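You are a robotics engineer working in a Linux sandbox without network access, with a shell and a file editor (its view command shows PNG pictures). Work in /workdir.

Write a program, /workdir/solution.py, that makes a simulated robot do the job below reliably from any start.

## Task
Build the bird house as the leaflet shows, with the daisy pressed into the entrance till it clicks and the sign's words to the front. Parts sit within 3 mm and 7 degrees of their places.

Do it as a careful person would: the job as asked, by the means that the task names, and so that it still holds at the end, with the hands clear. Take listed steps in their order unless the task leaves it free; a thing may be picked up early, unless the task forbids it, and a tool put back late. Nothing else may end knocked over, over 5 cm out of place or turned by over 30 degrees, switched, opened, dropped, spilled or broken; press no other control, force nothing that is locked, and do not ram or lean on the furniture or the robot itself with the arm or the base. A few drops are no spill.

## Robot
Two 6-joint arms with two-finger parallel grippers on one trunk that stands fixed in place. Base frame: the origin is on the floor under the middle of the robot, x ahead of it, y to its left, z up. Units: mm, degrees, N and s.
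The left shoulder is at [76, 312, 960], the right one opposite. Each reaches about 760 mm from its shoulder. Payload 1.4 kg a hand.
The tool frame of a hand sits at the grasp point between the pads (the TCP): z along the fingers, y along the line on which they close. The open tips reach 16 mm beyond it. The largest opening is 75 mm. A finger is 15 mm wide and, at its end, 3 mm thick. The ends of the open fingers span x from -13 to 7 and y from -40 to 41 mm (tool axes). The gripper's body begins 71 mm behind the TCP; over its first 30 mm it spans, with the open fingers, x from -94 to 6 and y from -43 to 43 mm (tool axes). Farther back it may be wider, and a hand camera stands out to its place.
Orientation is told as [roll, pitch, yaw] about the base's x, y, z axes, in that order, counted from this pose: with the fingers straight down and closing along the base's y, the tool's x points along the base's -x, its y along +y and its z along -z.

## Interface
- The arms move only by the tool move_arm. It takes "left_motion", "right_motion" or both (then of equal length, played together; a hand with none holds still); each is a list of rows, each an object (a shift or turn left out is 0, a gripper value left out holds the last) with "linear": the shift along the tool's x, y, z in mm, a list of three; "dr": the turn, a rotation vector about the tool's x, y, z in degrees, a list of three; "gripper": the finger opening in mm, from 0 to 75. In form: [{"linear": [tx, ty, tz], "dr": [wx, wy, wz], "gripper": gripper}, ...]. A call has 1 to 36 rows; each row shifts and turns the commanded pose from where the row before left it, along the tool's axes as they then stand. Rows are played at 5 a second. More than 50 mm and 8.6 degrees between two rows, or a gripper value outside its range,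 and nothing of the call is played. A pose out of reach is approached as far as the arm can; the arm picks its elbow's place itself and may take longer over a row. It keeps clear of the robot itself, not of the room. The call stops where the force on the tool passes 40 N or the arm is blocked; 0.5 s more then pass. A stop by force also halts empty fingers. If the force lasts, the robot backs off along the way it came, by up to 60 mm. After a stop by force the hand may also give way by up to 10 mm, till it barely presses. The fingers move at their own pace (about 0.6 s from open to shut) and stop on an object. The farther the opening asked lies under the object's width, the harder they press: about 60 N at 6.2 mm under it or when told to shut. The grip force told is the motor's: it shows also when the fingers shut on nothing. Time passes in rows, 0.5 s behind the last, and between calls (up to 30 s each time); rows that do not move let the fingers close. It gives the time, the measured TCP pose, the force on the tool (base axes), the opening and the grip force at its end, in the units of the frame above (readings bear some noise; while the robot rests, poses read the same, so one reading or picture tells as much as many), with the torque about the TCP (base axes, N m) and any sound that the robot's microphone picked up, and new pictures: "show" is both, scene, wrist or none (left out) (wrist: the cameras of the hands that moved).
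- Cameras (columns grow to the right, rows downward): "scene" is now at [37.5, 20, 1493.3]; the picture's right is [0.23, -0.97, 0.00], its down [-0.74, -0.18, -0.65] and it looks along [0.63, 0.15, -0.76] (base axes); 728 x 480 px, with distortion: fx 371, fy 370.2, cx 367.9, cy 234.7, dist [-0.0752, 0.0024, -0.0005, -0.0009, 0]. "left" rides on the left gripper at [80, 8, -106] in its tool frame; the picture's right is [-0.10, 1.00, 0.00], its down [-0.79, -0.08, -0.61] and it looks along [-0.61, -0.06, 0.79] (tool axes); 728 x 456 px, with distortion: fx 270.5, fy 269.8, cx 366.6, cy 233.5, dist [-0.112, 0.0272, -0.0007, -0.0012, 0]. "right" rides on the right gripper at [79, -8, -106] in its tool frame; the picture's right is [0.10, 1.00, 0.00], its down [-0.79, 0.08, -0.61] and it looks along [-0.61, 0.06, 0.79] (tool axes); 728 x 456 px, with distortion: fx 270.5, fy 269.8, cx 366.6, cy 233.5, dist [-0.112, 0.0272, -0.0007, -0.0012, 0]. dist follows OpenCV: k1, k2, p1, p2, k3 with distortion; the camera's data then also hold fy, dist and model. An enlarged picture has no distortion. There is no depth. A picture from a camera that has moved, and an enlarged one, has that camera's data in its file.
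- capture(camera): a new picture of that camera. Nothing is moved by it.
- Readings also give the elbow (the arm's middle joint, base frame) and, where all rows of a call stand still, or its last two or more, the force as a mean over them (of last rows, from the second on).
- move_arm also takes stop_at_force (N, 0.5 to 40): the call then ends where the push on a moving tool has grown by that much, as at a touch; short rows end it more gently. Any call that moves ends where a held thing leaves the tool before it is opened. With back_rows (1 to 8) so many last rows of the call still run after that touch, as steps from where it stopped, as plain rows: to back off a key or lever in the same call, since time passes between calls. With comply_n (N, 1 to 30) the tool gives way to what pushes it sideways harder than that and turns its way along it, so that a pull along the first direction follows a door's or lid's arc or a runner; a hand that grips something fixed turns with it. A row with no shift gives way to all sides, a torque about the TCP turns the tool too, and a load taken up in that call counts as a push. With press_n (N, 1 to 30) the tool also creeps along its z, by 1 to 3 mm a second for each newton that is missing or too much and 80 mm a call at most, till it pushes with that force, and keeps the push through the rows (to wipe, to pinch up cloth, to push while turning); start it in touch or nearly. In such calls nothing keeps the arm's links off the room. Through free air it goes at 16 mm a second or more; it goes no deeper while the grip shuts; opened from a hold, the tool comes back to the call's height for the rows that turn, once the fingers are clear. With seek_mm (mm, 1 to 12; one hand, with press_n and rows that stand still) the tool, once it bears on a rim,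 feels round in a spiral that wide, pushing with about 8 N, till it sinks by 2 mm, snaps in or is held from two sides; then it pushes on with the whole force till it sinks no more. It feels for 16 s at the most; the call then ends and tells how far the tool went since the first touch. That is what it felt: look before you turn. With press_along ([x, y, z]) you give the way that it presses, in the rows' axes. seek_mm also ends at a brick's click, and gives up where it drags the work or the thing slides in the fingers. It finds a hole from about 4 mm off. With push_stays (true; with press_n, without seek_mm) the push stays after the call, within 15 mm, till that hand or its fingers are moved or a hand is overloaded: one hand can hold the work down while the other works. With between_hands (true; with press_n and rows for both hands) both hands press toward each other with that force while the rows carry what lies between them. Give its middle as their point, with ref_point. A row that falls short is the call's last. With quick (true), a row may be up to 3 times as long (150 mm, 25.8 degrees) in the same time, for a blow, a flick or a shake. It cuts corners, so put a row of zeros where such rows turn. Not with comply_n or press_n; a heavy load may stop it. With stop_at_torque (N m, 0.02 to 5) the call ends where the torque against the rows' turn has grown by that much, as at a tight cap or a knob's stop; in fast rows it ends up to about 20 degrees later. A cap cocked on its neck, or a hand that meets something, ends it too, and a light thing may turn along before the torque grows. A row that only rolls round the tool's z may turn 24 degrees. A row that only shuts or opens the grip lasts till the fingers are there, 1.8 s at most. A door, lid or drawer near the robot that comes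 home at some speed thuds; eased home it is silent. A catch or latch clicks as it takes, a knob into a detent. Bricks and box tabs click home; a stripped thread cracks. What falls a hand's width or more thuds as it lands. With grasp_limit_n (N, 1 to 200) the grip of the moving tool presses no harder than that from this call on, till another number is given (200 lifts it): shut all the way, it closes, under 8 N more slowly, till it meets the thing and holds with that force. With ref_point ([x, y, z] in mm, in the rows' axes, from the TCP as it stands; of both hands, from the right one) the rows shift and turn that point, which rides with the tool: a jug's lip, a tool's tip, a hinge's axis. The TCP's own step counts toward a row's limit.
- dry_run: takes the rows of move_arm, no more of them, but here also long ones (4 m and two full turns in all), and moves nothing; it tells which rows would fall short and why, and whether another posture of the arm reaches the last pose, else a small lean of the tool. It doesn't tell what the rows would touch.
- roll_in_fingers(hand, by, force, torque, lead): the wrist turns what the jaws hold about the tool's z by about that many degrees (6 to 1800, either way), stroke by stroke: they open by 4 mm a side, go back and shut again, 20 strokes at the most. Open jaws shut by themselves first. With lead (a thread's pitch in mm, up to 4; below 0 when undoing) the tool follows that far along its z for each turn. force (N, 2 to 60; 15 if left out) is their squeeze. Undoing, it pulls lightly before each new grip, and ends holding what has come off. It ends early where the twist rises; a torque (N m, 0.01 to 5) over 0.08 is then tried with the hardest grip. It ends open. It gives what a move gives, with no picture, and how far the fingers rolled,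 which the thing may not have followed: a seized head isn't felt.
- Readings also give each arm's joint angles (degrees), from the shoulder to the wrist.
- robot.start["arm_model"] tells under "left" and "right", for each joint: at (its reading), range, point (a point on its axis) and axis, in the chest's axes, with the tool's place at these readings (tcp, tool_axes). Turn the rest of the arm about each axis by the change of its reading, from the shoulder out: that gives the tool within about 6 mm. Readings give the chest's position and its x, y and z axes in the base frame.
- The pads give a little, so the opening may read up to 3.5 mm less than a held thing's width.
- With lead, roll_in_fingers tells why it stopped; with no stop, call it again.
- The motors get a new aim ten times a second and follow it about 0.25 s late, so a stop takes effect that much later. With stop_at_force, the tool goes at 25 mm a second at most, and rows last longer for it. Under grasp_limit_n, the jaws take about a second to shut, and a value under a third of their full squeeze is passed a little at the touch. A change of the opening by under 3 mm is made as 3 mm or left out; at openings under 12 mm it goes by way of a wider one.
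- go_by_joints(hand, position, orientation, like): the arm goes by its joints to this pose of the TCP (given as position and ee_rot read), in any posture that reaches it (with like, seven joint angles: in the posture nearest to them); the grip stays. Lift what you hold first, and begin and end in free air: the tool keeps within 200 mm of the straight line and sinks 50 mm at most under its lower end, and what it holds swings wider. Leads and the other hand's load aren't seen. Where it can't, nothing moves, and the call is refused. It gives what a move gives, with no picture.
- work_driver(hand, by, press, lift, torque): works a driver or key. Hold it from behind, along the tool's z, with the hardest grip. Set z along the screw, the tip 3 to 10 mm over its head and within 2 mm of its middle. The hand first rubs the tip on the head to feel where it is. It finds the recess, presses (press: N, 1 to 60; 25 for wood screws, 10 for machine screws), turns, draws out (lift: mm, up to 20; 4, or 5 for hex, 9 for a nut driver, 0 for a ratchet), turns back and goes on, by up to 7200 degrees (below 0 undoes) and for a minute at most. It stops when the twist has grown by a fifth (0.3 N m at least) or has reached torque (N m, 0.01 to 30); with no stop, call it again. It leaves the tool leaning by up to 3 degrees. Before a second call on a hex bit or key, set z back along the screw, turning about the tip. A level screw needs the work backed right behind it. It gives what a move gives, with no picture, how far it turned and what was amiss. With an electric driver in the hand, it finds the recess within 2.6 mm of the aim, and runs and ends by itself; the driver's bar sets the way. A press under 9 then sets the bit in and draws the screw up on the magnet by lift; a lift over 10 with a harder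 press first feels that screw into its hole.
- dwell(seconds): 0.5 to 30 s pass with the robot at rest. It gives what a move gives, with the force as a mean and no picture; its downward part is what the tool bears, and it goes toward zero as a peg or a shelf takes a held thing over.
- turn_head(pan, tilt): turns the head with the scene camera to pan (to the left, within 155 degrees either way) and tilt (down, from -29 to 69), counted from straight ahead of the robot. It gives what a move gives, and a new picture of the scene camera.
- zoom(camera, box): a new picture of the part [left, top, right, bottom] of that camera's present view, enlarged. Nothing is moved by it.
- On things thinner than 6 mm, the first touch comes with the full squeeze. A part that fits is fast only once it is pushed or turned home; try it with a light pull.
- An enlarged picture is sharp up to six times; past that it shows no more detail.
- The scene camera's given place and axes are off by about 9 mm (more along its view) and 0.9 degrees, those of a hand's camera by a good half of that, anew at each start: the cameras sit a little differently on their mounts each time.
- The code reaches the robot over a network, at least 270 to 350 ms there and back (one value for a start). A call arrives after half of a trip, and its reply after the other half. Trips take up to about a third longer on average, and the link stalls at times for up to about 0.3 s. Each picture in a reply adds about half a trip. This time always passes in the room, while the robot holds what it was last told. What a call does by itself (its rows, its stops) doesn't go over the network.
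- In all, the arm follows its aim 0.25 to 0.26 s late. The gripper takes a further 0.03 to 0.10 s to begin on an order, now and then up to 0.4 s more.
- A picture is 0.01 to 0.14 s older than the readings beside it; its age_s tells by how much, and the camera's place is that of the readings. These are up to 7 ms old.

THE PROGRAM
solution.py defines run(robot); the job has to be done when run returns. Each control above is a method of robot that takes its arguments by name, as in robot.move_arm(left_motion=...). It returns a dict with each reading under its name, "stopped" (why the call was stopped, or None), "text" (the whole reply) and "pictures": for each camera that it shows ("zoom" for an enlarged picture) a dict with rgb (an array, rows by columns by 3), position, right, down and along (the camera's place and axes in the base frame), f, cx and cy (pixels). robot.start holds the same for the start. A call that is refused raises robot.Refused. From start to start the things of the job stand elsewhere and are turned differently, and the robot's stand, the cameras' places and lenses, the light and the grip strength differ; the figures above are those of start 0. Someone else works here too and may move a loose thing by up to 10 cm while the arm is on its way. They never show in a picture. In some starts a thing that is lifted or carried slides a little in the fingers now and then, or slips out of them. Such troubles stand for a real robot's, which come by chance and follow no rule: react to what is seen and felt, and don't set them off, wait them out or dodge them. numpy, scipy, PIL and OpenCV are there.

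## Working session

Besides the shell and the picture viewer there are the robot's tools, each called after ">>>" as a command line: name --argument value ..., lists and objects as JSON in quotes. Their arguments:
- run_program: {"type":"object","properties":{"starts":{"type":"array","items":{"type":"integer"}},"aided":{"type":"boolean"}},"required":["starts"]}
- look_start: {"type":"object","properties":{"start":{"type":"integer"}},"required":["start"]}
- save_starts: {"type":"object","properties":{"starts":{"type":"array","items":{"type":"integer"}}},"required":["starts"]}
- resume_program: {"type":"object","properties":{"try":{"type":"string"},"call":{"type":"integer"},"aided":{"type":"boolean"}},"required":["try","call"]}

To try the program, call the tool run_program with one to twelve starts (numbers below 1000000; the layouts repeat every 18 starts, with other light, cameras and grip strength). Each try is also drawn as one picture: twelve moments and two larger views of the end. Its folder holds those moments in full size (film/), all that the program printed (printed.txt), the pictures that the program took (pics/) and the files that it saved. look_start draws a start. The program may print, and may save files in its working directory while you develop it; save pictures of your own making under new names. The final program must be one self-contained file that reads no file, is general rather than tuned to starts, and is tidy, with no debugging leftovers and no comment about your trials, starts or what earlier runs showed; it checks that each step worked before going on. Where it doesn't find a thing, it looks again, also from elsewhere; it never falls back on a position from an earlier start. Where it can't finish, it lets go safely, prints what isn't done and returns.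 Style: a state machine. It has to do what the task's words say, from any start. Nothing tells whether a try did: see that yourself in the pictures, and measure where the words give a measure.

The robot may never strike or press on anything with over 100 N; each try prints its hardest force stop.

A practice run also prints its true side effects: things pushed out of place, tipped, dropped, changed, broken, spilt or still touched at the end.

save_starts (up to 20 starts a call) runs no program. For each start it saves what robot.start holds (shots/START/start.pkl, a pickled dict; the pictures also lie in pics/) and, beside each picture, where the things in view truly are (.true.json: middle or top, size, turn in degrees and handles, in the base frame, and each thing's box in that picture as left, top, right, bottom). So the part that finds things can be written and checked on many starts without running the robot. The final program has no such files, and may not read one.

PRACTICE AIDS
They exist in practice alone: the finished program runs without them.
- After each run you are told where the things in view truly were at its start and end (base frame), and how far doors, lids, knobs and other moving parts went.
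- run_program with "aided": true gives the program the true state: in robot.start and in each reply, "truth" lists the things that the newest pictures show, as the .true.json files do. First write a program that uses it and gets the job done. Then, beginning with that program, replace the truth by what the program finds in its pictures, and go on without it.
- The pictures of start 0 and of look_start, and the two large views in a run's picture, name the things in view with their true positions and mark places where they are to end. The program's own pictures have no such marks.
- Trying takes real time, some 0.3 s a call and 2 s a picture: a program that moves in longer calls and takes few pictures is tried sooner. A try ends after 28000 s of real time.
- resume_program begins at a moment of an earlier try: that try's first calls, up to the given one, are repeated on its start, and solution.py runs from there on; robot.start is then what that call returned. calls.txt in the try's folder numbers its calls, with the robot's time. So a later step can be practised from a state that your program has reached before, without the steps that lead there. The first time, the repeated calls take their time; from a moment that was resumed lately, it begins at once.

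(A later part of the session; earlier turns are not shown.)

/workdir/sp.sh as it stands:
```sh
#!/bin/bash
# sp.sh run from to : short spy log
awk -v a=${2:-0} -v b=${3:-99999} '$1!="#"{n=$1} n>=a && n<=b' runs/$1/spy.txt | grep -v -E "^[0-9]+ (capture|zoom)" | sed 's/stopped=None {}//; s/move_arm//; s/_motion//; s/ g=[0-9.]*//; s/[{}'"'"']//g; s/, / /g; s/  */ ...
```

View /workdir/dev/v.png

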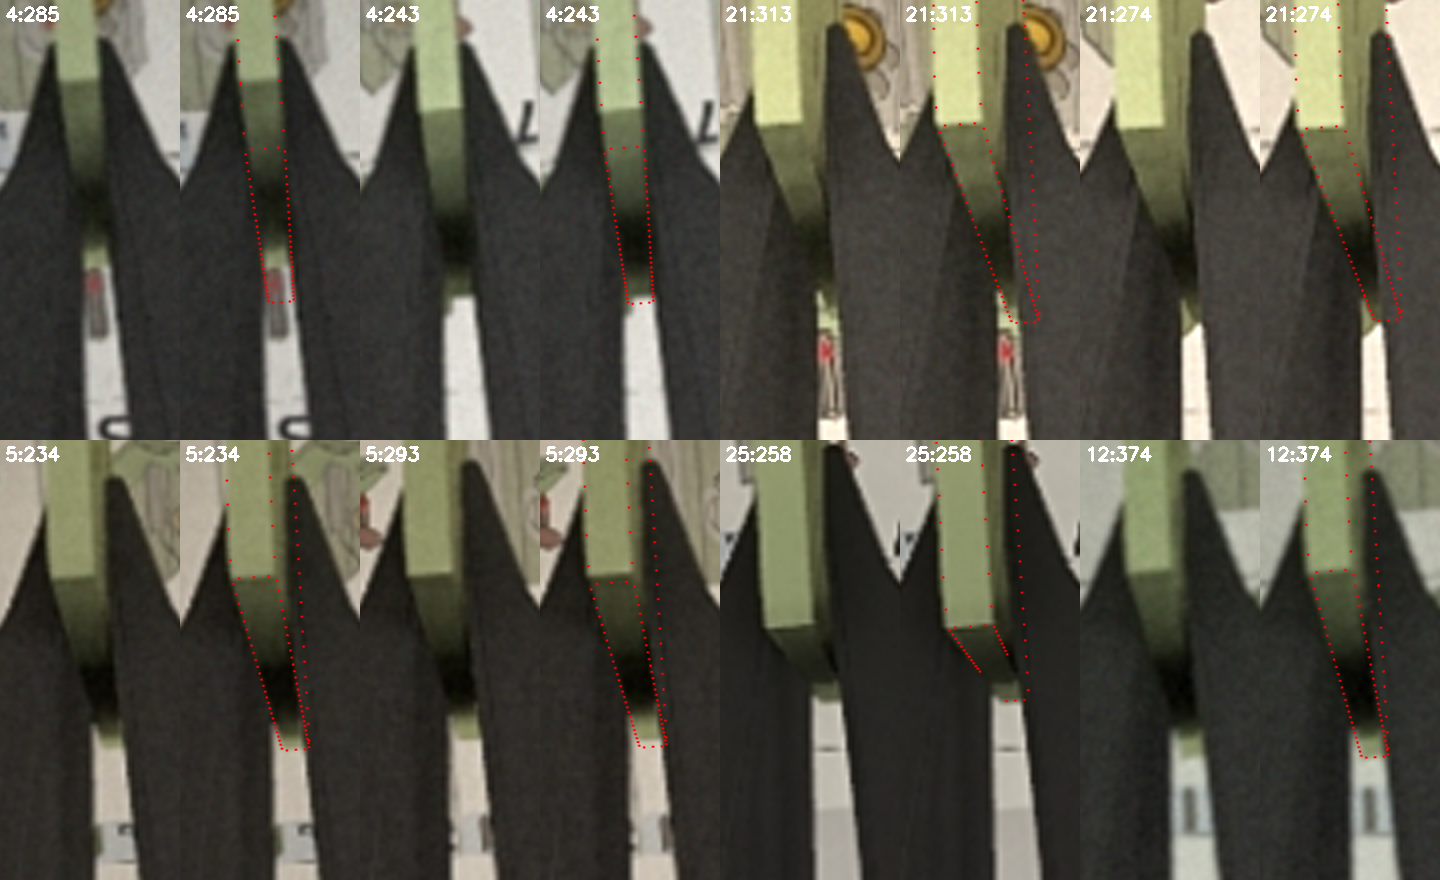

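```bash
cd /workdir && ls runs/029_start4 | head -20; ./sp.sh 029_start4 608 700 150 | grep -v "^#   felt"; awk '$1>=619 && $1<=690' runs/029_start4/vision.txt | grep -E "roof|bird|gable|house|plate" | cut -c1-170 | head -70
```

```text
calls.txt
film
film.png
log.pkl
pics
printed.txt
solution.py
spy.txt
states.pkl
vision.txt
608 turn_head pan: 0 tilt: 52 t=1170.8 p=[196.3 -525.4 1017.9] r=[0.7 -4.9 -54.6] f=[0.1 -0.1 -0.5] gap=13.2 stopped=None stops so far: 1 the hardest 
# choose fence None
# pick roof 12 R14/30
611 right: 31 t=1180.6 p=[462.5 -224.0 896.8] r=[1.9 -34.5 -1.2] f=[-3.2 -0.9 0.0] gap=28.1 stopped=None stops so far: 1 the hardest at 41 Nstops so f
614 right: 6 t=1184.2 p=[476.8 -224.0 869.4] r=[1.2 -33.9 -1.0] f=[-1.4 -0.2 -0.1] gap=28.1 stopped=None stops so far: 1 the hardest at 41 Nstops so f
615 right: 5 t=1186.0 p=[485.0 -227.9 854.6] r=[1.0 -33.9 -1.0] f=[-1.1 0.3 -0.2] gap=28.1 stopped=None stops so far: 1 the hardest at 41 Nstops so fa
616 right: 1 t=1187.2 p=[486.2 -227.9 852.4] r=[0.9 -33.8 -1.0] f=[-2.3 -0.6 0.1] gap=28.1 stopped=None stops so far: 1 the hardest at 41 Nstops so fa
617 right: 1 t=1188.5 p=[487.3 -227.6 853.1] r=[0.9 -34.0 -1.0] f=[-2.1 0.3 0.5] gap=13.2 stopped=None stops so far: 1 the hardest at 41 Nstops so far
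618 right: 6 t=1190.6 p=[485.3 -227.1 880.1] r=[0.7 -32.8 -0.8] f=[0.4 0.1 -1.4] gap=13.2 stopped=None stops so far: 1 the hardest at 41 Nstops so far
# steady roof 12 R14/30
# carry roof 12 R14/30
619 right: 25 t=1196.7 p=[444.2 39.0 1017.5] r=[3.7 -32.2 -2.8] f=[-2.1 -4.0 -3.1] gap=13.2 stopped=None stops so far: 1 the hardest at 41 Nstops so f
# mouth [[-0.2 7.6 49.5] [-0.2 7.6 49.0]] rot [-0.4 0.1 0. ] lag [-0.5 0.3 4.5]
# insert roof 12 R14/30
622 right: 6 t=1201.9 p=[451.9 39.0 983.1] r=[3.3 -31.5 -2.7] f=[-6.1 -5.2 -3.4] gap=13.2 stopped=None stops so far: 1 the hardest at 41 Nstops so far
623 right: 4 t=1203.6 p=[452.6 38.2 971.0] r=[3.1 -31.4 -2.7] f=[2.5 1.7 -0.2] gap=13.2 stopped=None stops so far: 1 the hardest at 41 Nstops so far: 
# mouth [[0.8 3.4 8.4] [1.0 3.4 6.3]] rot [-1.5 0.5 -0.2] lag [-3.9 0.8 -1.4]
626 right: 3 t=1211.0 p=[458.6 38.0 983.3] r=[4.4 -31.0 -3.3] f=[-6.1 -6.9 -4.5] gap=13.2 stopped=None stops so far: 1 the hardest at 41 Nstops so far
627 right: 4 t=1212.7 p=[457.9 38.1 970.8] r=[3.9 -30.2 -2.9] f=[1.8 0.8 -0.2] gap=13.2 stopped=None stops so far: 1 the hardest at 41 Nstops so far: 
628 right: 2 t=1214.0 p=[458.4 37.6 969.4] r=[4.2 -30.5 -3.1] f=[3.3 3.3 2.5] gap=13.2 stopped=None stops so far: 1 the hardest at 41 Nstops so far: 1
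# mouth [[1.4 -3.2 3.3] [1.4 -3.2 3.8]] rot [ 0.3 -1. 0. ] lag [ 0.2 -0.5 2.8]
631 right: 4 t=1221.7 p=[454.7 35.9 975.9] r=[3.0 -30.3 -2.6] f=[6.8 6.5 1.3] gap=13.2 stopped=None stops so far: 1 the hardest at 41 Nstops so far: 1
632 right: 4 t=1223.3 p=[454.0 36.2 965.8] r=[2.9 -30.3 -2.4] f=[2.4 2.0 0.4] gap=13.2 stopped=None stops so far: 1 the hardest at 41 Nstops so far: 1
# mouth [[-3.6 -0.2 0.0] [-3.1 -0.2 0.6]] rot [ 0.4 0.1 -0.4] lag [-2.3 0.6 0.2]
635 right: 4 t=1228.0 p=[453.9 39.8 983.9] r=[3.5 -30.8 -2.5] f=[-6.9 -5.5 -4.6] gap=13.2 stopped=None stops so far: 1 the hardest at 41 Nstops so far
636 right: 4 t=1229.7 p=[453.1 39.7 968.7] r=[2.8 -30.3 -2.2] f=[-3.9 -4.8 -3.0] gap=13.2 stopped=None stops so far: 1 the hardest at 41 Nstops so far
# mouth [[0.6 1.3 3.7] [1.0 1.3 4.5]] rot [ 0.6 0.1 -0.3] lag [-2.9 0.6 0.2]
639 right: 4 t=1234.4 p=[453.5 39.4 961.7] r=[2.8 -31.0 -2.1] f=[-2.6 -3.2 -2.9] gap=13.2 stopped=None stops so far: 1 the hardest at 41 Nstops so far
# lead -2.6 -> [ 0.6 0.1 -2.9 -0.1 0.1 -0.2]
640 right: 2 t=1235.7 p=[453.7 39.6 958.1] r=[2.8 -31.0 -2.1] f=[2.1 2.6 0.5] gap=13.2 stopped=None stops so far: 1 the hardest at 41 Nstops so far: 1
# lead -5.5 -> [ 0.8 -0.1 -6.5 -0.1 0.1 -0.2]
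641 right: 2 t=1237.0 p=[454.0 40.6 953.6] r=[3.0 -31.2 -2.2] f=[5.0 5.2 0.8] gap=13.2 stopped=None stops so far: 1 the hardest at 41 Nstops so far: 1
642 right: 2 t=1238.2 p=[456.3 39.9 952.5] r=[3.2 -31.8 -2.4] f=[2.6 2.1 1.8] gap=13.2 stopped=None stops so far: 1 the hardest at 41 Nstops so far: 1
643 right: 5 t=1240.1 p=[455.6 40.7 950.7] r=[3.3 -32.0 -2.5] f=[4.4 3.5 5.3] gap=13.2 stopped=None stops so far: 1 the hardest at 41 Nstops so far: 1
644 right: 7 t=1242.4 p=[457.4 40.0 955.9] r=[3.3 -32.6 -2.8] f=[4.8 6.1 1.6] gap=13.2 stopped=None stops so far: 1 the hardest at 41 Nstops so far: 1
# push_home [ 1.6 -4.6 8.7 -1.7 -0.3 -0.6]
# release roof 12 R14/30
645 right: 1 t=1244.0 p=[457.6 41.9 954.7] r=[3.5 -32.8 -2.8] f=[0.1 0.7 0.5] gap=22.4 stopped=None stops so far: 1 the hardest at 41 Nstops so far: 1
646 right: 8 t=1246.5 p=[436.7 44.6 995.2] r=[4.0 -33.5 -2.9] f=[0.6 0.2 0.2] gap=22.4 stopped=None stops so far: 1 the hardest at 41 Nstops so far: 1
# check roof 12 R14/30
# seat (np.True_ array([-0.9 -1.3 1.4 -1.5 -0. -0.4]))
# survey roof 12 R14/30
649 right: 36 t=1256.7 p=[303.8 -495.2 1021.5] r=[-3.1 -9.7 -43.4] f=[4.0 -1.7 2.5] gap=22.4 stopped=None stops so far: 1 the hardest at 41 Nstops so 
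650 right: 9 t=1259.5 p=[195.2 -525.0 1020.9] r=[0.0 -4.7 -54.9] f=[-1.7 1.7 -1.1] gap=22.4 stopped=None stops so far: 1 the hardest at 41 Nstops so f
651 turn_head pan: 0 tilt: 52 t=1260.9 p=[194.8 -525.0 1021.0] r=[0.0 -4.6 -55.0] f=[0.7 0.3 -0.4] gap=22.4 stopped=None stops so far: 1 the hardest a
# choose roof None
# pick bird 13 R53/40
654 right: 26 t=1269.9 p=[528.1 -360.6 843.3] r=[5.1 -40.2 -74.7] f=[-2.4 0.4 -0.5] gap=67.0 stopped=None stops so far: 1 the hardest at 41 Nstops so 
657 right: 6 t=1273.2 p=[534.1 -379.6 822.0] r=[4.7 -41.1 -73.5] f=[0.3 0.4 0.5] gap=67.0 stopped=None stops so far: 1 the hardest at 41 Nstops so far
658 right: 5 t=1275.1 p=[538.1 -392.1 805.7] r=[4.9 -41.4 -73.3] f=[-1.4 0.0 1.1] gap=67.0 stopped=None stops so far: 1 the hardest at 41 Nstops so fa
659 right: 1 t=1276.2 p=[537.9 -389.7 803.8] r=[4.9 -41.1 -73.0] f=[-4.3 -0.8 1.6] gap=67.0 stopped=None stops so far: 1 the hardest at 41 Nstops so f
660 right: 1 t=1277.3 p=[535.7 -391.6 802.7] r=[4.3 -40.9 -73.0] f=[-0.3 -0.6 -0.4] gap=67.0 stopped=None stops so far: 1 the hardest at 41 Nstops so 
661 right: 1 t=1278.4 p=[535.9 -391.4 802.9] r=[4.3 -40.9 -73.0] f=[-1.5 -0.4 -0.2] gap=67.0 stopped=None stops so far: 1 the hardest at 41 Nstops so 
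662 right: 1 t=1279.5 p=[537.9 -391.8 804.0] r=[4.1 -41.2 -72.9] f=[-1.5 0.0 1.9] gap=67.0 stopped=None stops so far: 1 the hardest at 41 Nstops so fa
663 right: 1 t=1280.6 p=[536.8 -392.6 802.0] r=[4.2 -41.2 -73.0] f=[2.0 -0.2 -0.6] gap=67.0 stopped=None stops so far: 1 the hardest at 41 Nstops so f
664 right: 1 t=1282.4 p=[535.5 -392.2 801.0] r=[3.7 -41.1 -72.5] f=[0.5 -0.2 -0.5] gap=51.2 stopped=None stops so far: 1 the hardest at 41 Nstops so f
665 right: 6 t=1284.4 p=[534.8 -392.1 832.7] r=[3.3 -41.0 -72.1] f=[-4.4 -0.8 -0.2] gap=51.2 stopped=None stops so far: 1 the hardest at 41 Nstops so 
# steady bird 13 R53/40
# carry bird 13 R53/40
666 right: 22 t=1289.8 p=[446.7 39.2 1039.6] r=[3.8 -41.8 -4.0] f=[-0.7 -1.8 -2.6] gap=51.2 stopped=None stops so far: 1 the hardest at 41 Nstops so f
# mouth [[1.2 -2.9 45.1]] rot [-0.8 -1.1 -0.2] lag [-1. 1.2 0.5]
# insert bird 13 R53/40
669 right: 5 t=1293.6 p=[449.6 41.8 1016.4] r=[5.0 -41.2 -3.8] f=[-3.8 -3.8 -2.9] gap=51.2 stopped=None stops so far: 1 the hardest at 41 Nstops so fa
670 right: 4 t=1295.4 p=[449.5 42.2 1006.6] r=[5.1 -41.2 -3.8] f=[4.4 5.6 2.1] gap=51.2 stopped=None stops so far: 1 the hardest at 41 Nstops so far: 
671 right: 2 t=1296.7 p=[449.8 41.3 1002.9] r=[5.1 -41.2 -3.8] f=[0.5 1.8 1.4] gap=51.2 stopped=None stops so far: 1 the hardest at 41 Nstops so far: 
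# mouth [[-2.9 -3.7 7.1]] rot [-0.2 -0.1 0.7] lag [ 0.2 -0.1 3.1]
674 right: 3 t=1300.3 p=[453.2 40.1 1013.4] r=[5.8 -41.7 -4.7] f=[-2.3 -2.3 -1.3] gap=51.2 stopped=None stops so far: 1 the hardest at 41 Nstops so fa
675 right: 4 t=1302.0 p=[453.7 39.5 999.5] r=[5.3 -41.3 -4.5] f=[1.0 1.7 1.2] gap=51.2 stopped=None stops so far: 1 the hardest at 41 Nstops so far: 1
# mouth [[-1.1 -0.1 4.1]] rot [-0.1 0.1 0.2] lag [ 0.4 -1.4 2.9]
678 right: 4 t=1305.8 p=[453.3 38.5 992.2] r=[5.3 -41.4 -4.5] f=[-4.2 -2.8 -1.9] gap=51.2 stopped=None stops so far: 1 the hardest at 41 Nstops so far
# lead -2.6 -> [-0.1 -0.4 -3.2 0. 0.1 0.2]
679 right: 2 t=1307.0 p=[453.7 37.9 990.2] r=[5.3 -41.3 -4.5] f=[-2.6 -3.0 -1.6] gap=51.2 stopped=None stops so far: 1 the hardest at 41 Nstops so far
# lead -5.5 -> [ 0.5 -0. -5.2 -0.1 0.1 0.2]
680 right: 2 t=1308.3 p=[452.4 39.4 984.6] r=[5.4 -41.4 -4.4] f=[-3.2 -3.1 -1.3] gap=51.2 stopped=None stops so far: 1 the hardest at 41 Nstops so far
681 right: 2 t=1309.6 p=[453.9 38.2 984.0] r=[5.5 -41.5 -4.6] f=[0.0 0.8 -0.1] gap=51.2 stopped=None stops so far: 1 the hardest at 41 Nstops so far: 
682 right: 6 t=1311.7 p=[453.5 38.9 982.4] r=[5.7 -41.3 -4.7] f=[0.2 0.0 3.6] gap=51.2 stopped=None stops so far: 1 the hardest at 41 Nstops so far: 1
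683 right: 2 t=1313.0 p=[454.4 38.6 982.1] r=[5.8 -41.4 -4.8] f=[1.4 1.4 5.8] gap=51.2 stopped=None stops so far: 1 the hardest at 41 Nstops so far: 1
684 right: 7 t=1315.4 p=[455.2 38.0 985.1] r=[5.9 -41.4 -5.2] f=[4.2 5.7 2.2] gap=51.2 stopped=None stops so far: 1 the hardest at 41 Nstops so far: 1
# push_home [ 0. 1.5 1.1 0. 0.5 -0.1]
# release bird 13 R53/40
685 right: 1 t=1316.7 p=[454.5 38.2 985.4] r=[5.7 -41.3 -4.9] f=[-1.0 -1.0 -0.8] gap=61.4 stopped=None stops so far: 1 the hardest at 41 Nstops so far
686 right: 8 t=1319.2 p=[425.4 39.4 1016.7] r=[5.3 -40.9 -4.5] f=[-1.6 -2.5 -2.3] gap=61.4 stopped=None stops so far: 1 the hardest at 41 Nstops so fa
# check bird 13 R53/40
# seat (np.True_ array([1. 1.1 2. 0.8 0.5 0.7]))
# survey bird 13 R53/40
689 right: 36 t=1332.3 p=[333.0 -466.8 1024.7] r=[-5.5 -13.4 -38.3] f=[3.3 -1.8 1.9] gap=61.4 stopped=None stops so far: 1 the hardest at 41 Nstops so
690 right: 13 t=1335.8 p=[194.4 -524.7 1023.0] r=[0.2 -5.2 -54.9] f=[0.8 -0.9 -0.2] gap=61.4 stopped=None stops so far: 1 the hardest at 41 Nstops so 
691 turn_head pan: 0 tilt: 52 t=1337.2 p=[194.5 -524.6 1022.9] r=[0.1 -5.1 -54.9] f=[0.5 0.0 0.6] gap=61.4 stopped=None stops so far: 1 the hardest at
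# choose bird None
# pick bird 13 L53/30
695 left: 36 t=1348.8 p=[462.2 135.2 1019.4] r=[1.0 -27.3 7.3] f=[-0.1 2.1 0.4] gap=66.7 stopped=None stops so far: 1 the hardest at 41 Nstops so far:
696 left: 6 t=1350.8 p=[436.3 27.6 1018.5] r=[-2.2 -30.9 0.8] f=[0.4 0.0 1.1] gap=66.7 stopped=None stops so far: 1 the hardest at 41 Nstops so far: 1
699 left: 6 t=1354.8 p=[450.7 24.6 994.7] r=[-1.8 -31.3 1.4] f=[0.9 -0.6 0.3] gap=66.7 stopped=None stops so far: 1 the hardest at 41 Nstops so far: 1
700 left: 5 t=1356.7 p=[462.5 26.1 976.1] r=[-1.9 -31.6 1.1] f=[-1.6 0.8 0.4] gap=66.7 stopped=None stops so far: 1 the hardest at 41 Nstops so far: 1
621 roof sup=0.65 n=197 d=[ 0.11  0.95 -0.01  0.23  0.02  0.03] at=[460.5  30.9 986. ] yaw=88.4 up=1.00
621 roof sup=0.66 n=197 d=[ 0.11  0.95 -0.01  0.24  0.02  0.03] at=[460.5  30.9 986. ] yaw=88.4 up=1.00
621 roof sup=0.66 n=197 d=[ 0.09  0.93 -0.06  0.28  0.02  0.02] at=[460.5  30.9 986. ] yaw=88.4 up=1.00
621 plate sup=0.55 n=11 d=[ 0.34  1.37  0.1   0.02  0.02 -0.2 ] at=[443.7  31.6 766.1] yaw=-92.1 up=1.00
621 house sup=0.68 n=224 d=[ 0.51  1.22 -0.68 -0.81  0.07  0.11] at=[443.6  31.5 765.3] yaw=-91.8 up=1.00
621 entrance gable sup=0.95 n=69 d=[-0.08  0.01  0.05  0.01  0.05 -0.12] at=[423.4  32.1 765.9] yaw=-92.3 up=1.00
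621 plain gable sup=0.01 n=2 d=[ 0.    0.02 -0.01 -0.   -0.01 -0.02] at=[507.6  29.8 764.5] yaw=87.5 up=1.00
625 roof sup=0.71 n=178 d=[ 0.12  0.9  -0.07  0.28  0.    0.01] at=[466.9  30.3 940.4] yaw=88.1 up=1.00
625 roof sup=0.70 n=178 d=[ 0.12  0.9  -0.07  0.28  0.    0.01] at=[466.9  30.3 940.4] yaw=88.1 up=1.00
625 roof sup=0.70 n=178 d=[ 0.13  0.87 -0.12  0.29 -0.    0.01] at=[466.9  30.3 940.3] yaw=88.1 up=1.00
625 plate sup=0.11 n=2 d=[ 1.4  -0.   -0.21 -0.   -0.02 -0.05] at=[443.   30.4 765.6] yaw=-91.9 up=1.00
625 house sup=0.57 n=137 d=[ 1.23 -0.63  0.62 -0.28  0.12 -0.53] at=[442.4  30.5 766.4] yaw=-92.4 up=1.00
625 house sup=0.72 n=122 d=[ 1.13 -2.05 -4.01 -2.07 -0.05 -0.76] at=[440.9  30.7 761.8] yaw=-92.6 up=1.00
625 house sup=0.72 n=120 d=[ 0.17 -0.22  0.58  0.03 -0.02  0.02] at=[440.7  30.6 762.4] yaw=-92.6 up=1.00
625 entrance gable sup=0.67 n=25 d=[ 0.02  0.09  0.05 -0.23  0.32 -0.18] at=[420.6  31.4 763.6] yaw=-93.3 up=1.00
625 plain gable sup=0.00 n=0 d=[0. 0. 0. 0. 0. 0.] at=[504.6  28.  759.5] yaw=86.7 up=1.00
630 roof sup=0.70 n=183 d=[ 0.11  0.97 -0.    0.29 -0.01 -0.01] at=[472.   30.3 938.7] yaw=88.2 up=1.00
630 roof sup=0.70 n=182 d=[ 0.11  0.96 -0.01  0.28 -0.02 -0.01] at=[472.   30.3 938.6] yaw=88.2 up=1.00
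630 roof sup=0.70 n=183 d=[ 0.12  0.96 -0.04  0.3  -0.02 -0.  ] at=[472.   30.3 938.6] yaw=88.2 up=1.00
630 plate sup=0.12 n=3 d=[-1.65  0.01  0.27  0.01  0.01  0.25] at=[440.8  32.2 762.6] yaw=-92.3 up=1.00
630 house sup=0.64 n=153 d=[ 0.1  -0.26  0.86  0.22 -0.07 -0.05] at=[440.5  30.5 763.2] yaw=-92.6 up=1.00
630 house sup=0.74 n=115 d=[ 0.81  0.37  1.69  0.74 -0.35 -0.2 ] at=[441.1  29.7 764. ] yaw=-92.8 up=1.00
630 house sup=0.75 n=114 d=[ 0.23  0.21  0.18  0.14 -0.1  -0.05] at=[441.3  29.5 764.2] yaw=-92.8 up=1.00
630 entrance gable sup=0.72 n=51 d=[-0.02  0.13  0.09 -0.02  0.09  0.19] at=[421.4  30.5 765.2] yaw=-93.3 up=1.00
630 plain gable sup=0.00 n=0 d=[ 0.  0.  0. -0.  0.  0.] at=[505.3  26.7 762.4] yaw=86.5 up=1.00
634 roof sup=0.67 n=176 d=[ 0.14  0.94 -0.01  0.29  0.02 -0.02] at=[467.6  28.4 935.3] yaw=88.2 up=1.00
634 roof sup=0.67 n=176 d=[ 0.14  0.93 -0.02  0.29  0.02 -0.02] at=[467.6  28.4 935.3] yaw=88.2 up=1.00
634 roof sup=0.68 n=176 d=[ 0.15  0.92 -0.05  0.31  0.02 -0.02] at=[467.6  28.4 935.3] yaw=88.2 up=1.00
634 plate sup=0.03 n=2 d=[ 0.71 -0.01 -0.12 -0.   -0.01 -0.03] at=[441.3  28.8 764.1] yaw=-92.8 up=1.00
634 house sup=0.68 n=118 d=[-1.78 -1.39 -0.21 -0.06 -0.14  0.42] at=[440.   31.3 764. ] yaw=-92.4 up=1.00
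634 entrance gable sup=0.37 n=10 d=[ 0.11 -0.    0.02 -0.12  0.17  0.2 ] at=[420.   32.  765.1] yaw=-92.7 up=1.00
634 plain gable sup=0.00 n=0 d=[0. 0. 0. 0. 0. 0.] at=[504.   29.  762.1] yaw=86.9 up=1.00
638 roof sup=0.69 n=178 d=[ 0.11  0.92 -0.07  0.27 -0.   -0.04] at=[466.8  31.8 938.2] yaw=88.4 up=1.00
638 roof sup=0.69 n=178 d=[ 0.11  0.93 -0.06  0.27 -0.   -0.05] at=[466.8  31.8 938.2] yaw=88.4 up=1.00
638 roof sup=0.69 n=178 d=[ 0.12  0.9  -0.1   0.27 -0.01 -0.04] at=[466.8  31.8 938.2] yaw=88.4 up=1.00
638 plate sup=0.10 n=2 d=[-1.49  0.01  0.25  0.01  0.01  0.17] at=[440.1  32.8 764.3] yaw=-92.2 up=1.00
638 house sup=0.72 n=133 d=[ 0.46  0.84 -1.04  0.19 -0.02 -0.37] at=[440.8  30.8 763. ] yaw=-92.7 up=1.00
638 entrance gable sup=0.78 n=21 d=[-0.01  0.04  0.04 -0.11  0.22 -0.3 ] at=[420.9  31.8 764. ] yaw=-93.6 up=1.00
638 plain gable sup=0.00 n=0 d=[ 0.  0.  0. -0.  0.  0.] at=[504.7  28.1 761.3] yaw=86.5 up=1.00
648 plate sup=0.00 n=0 d=[0. 0. 0. 0. 0. 0.] at=[442.4  32.  766. ] yaw=-91.9 up=1.00
648 house sup=0.69 n=179 d=[-0.23 -0.99  0.06 -0.26 -0.04  0.69] at=[441.4  32.3 766.1] yaw=-91.2 up=1.00
648 roof sup=0.57 n=213 d=[-0.87 -1.31  1.38 -1.46 -0.02 -0.37] at=[465.4  31.  921.3] yaw=88.4 up=1.00
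652 plate sup=0.95 n=127 d=[ 0.01 -0.01  0.02 -0.    0.   -0.01] at=[442.4  32.  766. ] yaw=-91.9 up=1.00
653 plain gable sup=0.00 n=0 d=[ 0.  0.  0.  0. -0. -0.] at=[506.4  30.2 766.1] yaw=87.4 up=1.00
653 entrance gable sup=0.44 n=9 d=[-0.13  0.4   0.14  0.44 -0.38  0.55] at=[422.8  32.8 766.6] yaw=-92.2 up=1.00
653 roof sup=0.63 n=134 d=[ 1.48 -0.45 -0.22  0.56  0.1   0.82] at=[466.2  31.8 921.2] yaw=88.5 up=1.00
656 bird sup=0.80 n=147 d=[-1.32  0.06 -0.31  0.12  0.09  1.16] at=[ 547.4 -389.8  766.5] yaw=-160.6 up=1.00
656 bird sup=0.80 n=147 d=[-1.36  0.11 -0.34  0.11  0.11  1.29] at=[ 547.5 -389.8  766.5] yaw=-160.5 up=1.00
668 bird sup=0.87 n=239 d=[ 0.64  0.14  0.47  0.31 -0.84  0.32] at=[ 463.4   29.3 1002.7] yaw=-92.0 up=1.00
668 bird sup=0.87 n=239 d=[ 0.64  0.16  0.47  0.35 -0.85  0.3 ] at=[ 463.4   29.3 1002.7] yaw=-92.0 up=1.00
668 plate sup=0.00 n=0 d=[0. 0. 0. 0. 0. 0.] at=[442.4  32.  766. ] yaw=-91.9 up=1.00
668 house sup=0.83 n=83 d=[ 0.1   1.32 -0.97 -0.33  0.04  0.49] at=[443.7  31.9 765. ] yaw=-91.5 up=1.00
668 roof sup=0.77 n=101 d=[-0.    0.   -0.09 -0.05 -0.01 -0.  ] at=[467.9  30.3 920.2] yaw=88.2 up=1.00
673 bird sup=0.86 n=294 d=[ 0.67  0.27  0.44  0.52 -0.83  0.3 ] at=[465.5  32.2 966.1] yaw=-91.2 up=1.00
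673 bird sup=0.86 n=294 d=[ 0.67  0.29  0.42  0.52 -0.83  0.28] at=[465.6  32.2 966.1] yaw=-91.2 up=1.00
673 plate sup=0.00 n=0 d=[0. 0. 0. 0. 0. 0.] at=[443.4  31.9 765.3] yaw=-91.6 up=1.00
673 house sup=0.69 n=98 d=[ 0.72  0.19  0.74 -0.47  0.04  0.03] at=[443.5  31.2 766.1] yaw=-91.5 up=1.00
673 roof sup=0.73 n=116 d=[-0.06 -0.59  0.52  0.62 -0.01  0.08] at=[469.3  29.3 921.6] yaw=88.2 up=1.00
677 bird sup=0.87 n=301 d=[ 0.67  0.26  0.43  0.56 -0.83  0.26] at=[469.4  30.5 962.6] yaw=-91.8 up=1.00
677 bird sup=0.87 n=301 d=[ 0.66  0.26  0.42  0.53 -0.82  0.24] at=[469.4  30.5 962.6] yaw=-91.8 up=1.00
677 plate sup=0.00 n=0 d=[0. 0. 0. 0. 0. 0.] at=[443.5  31.2 766.1] yaw=-91.5 up=1.00
677 house sup=0.73 n=99 d=[-0.12  0.34 -0.54  0.02 -0.06 -0.16] at=[443.9  31.3 765.5] yaw=-91.7 up=1.00
677 roof sup=0.76 n=116 d=[-0.01  0.03  0.03  0.01 -0.01 -0.  ] at=[469.5  29.5 921.1] yaw=88.0 up=1.00
688 plate sup=0.00 n=0 d=[0. 0. 0. 0. 0. 0.] at=[442.4  32.  766. ] yaw=-91.9 up=1.00
688 house sup=0.64 n=109 d=[-0.77  2.95 -1.05 -0.58  0.12  0.44] at=[445.3  32.7 765. ] yaw=-91.5 up=1.00
688 house sup=0.58 n=85 d=[-0.58  2.16 -0.59 -0.81  0.1   0.33] at=[444.6  32.5 765.4] yaw=-91.6 up=1.00
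688 house sup=0.59 n=70 d=[ 0.25 -0.45 -0.42 -0.47 -0.09  0.21] at=[444.1  32.3 765. ] yaw=-91.4 up=1.00
688 bird sup=0.84 n=270 d=[0.96 1.09 1.99 0.77 0.47 0.72] at=[470.2  30.7 946.7] yaw=-90.8 up=1.00
```

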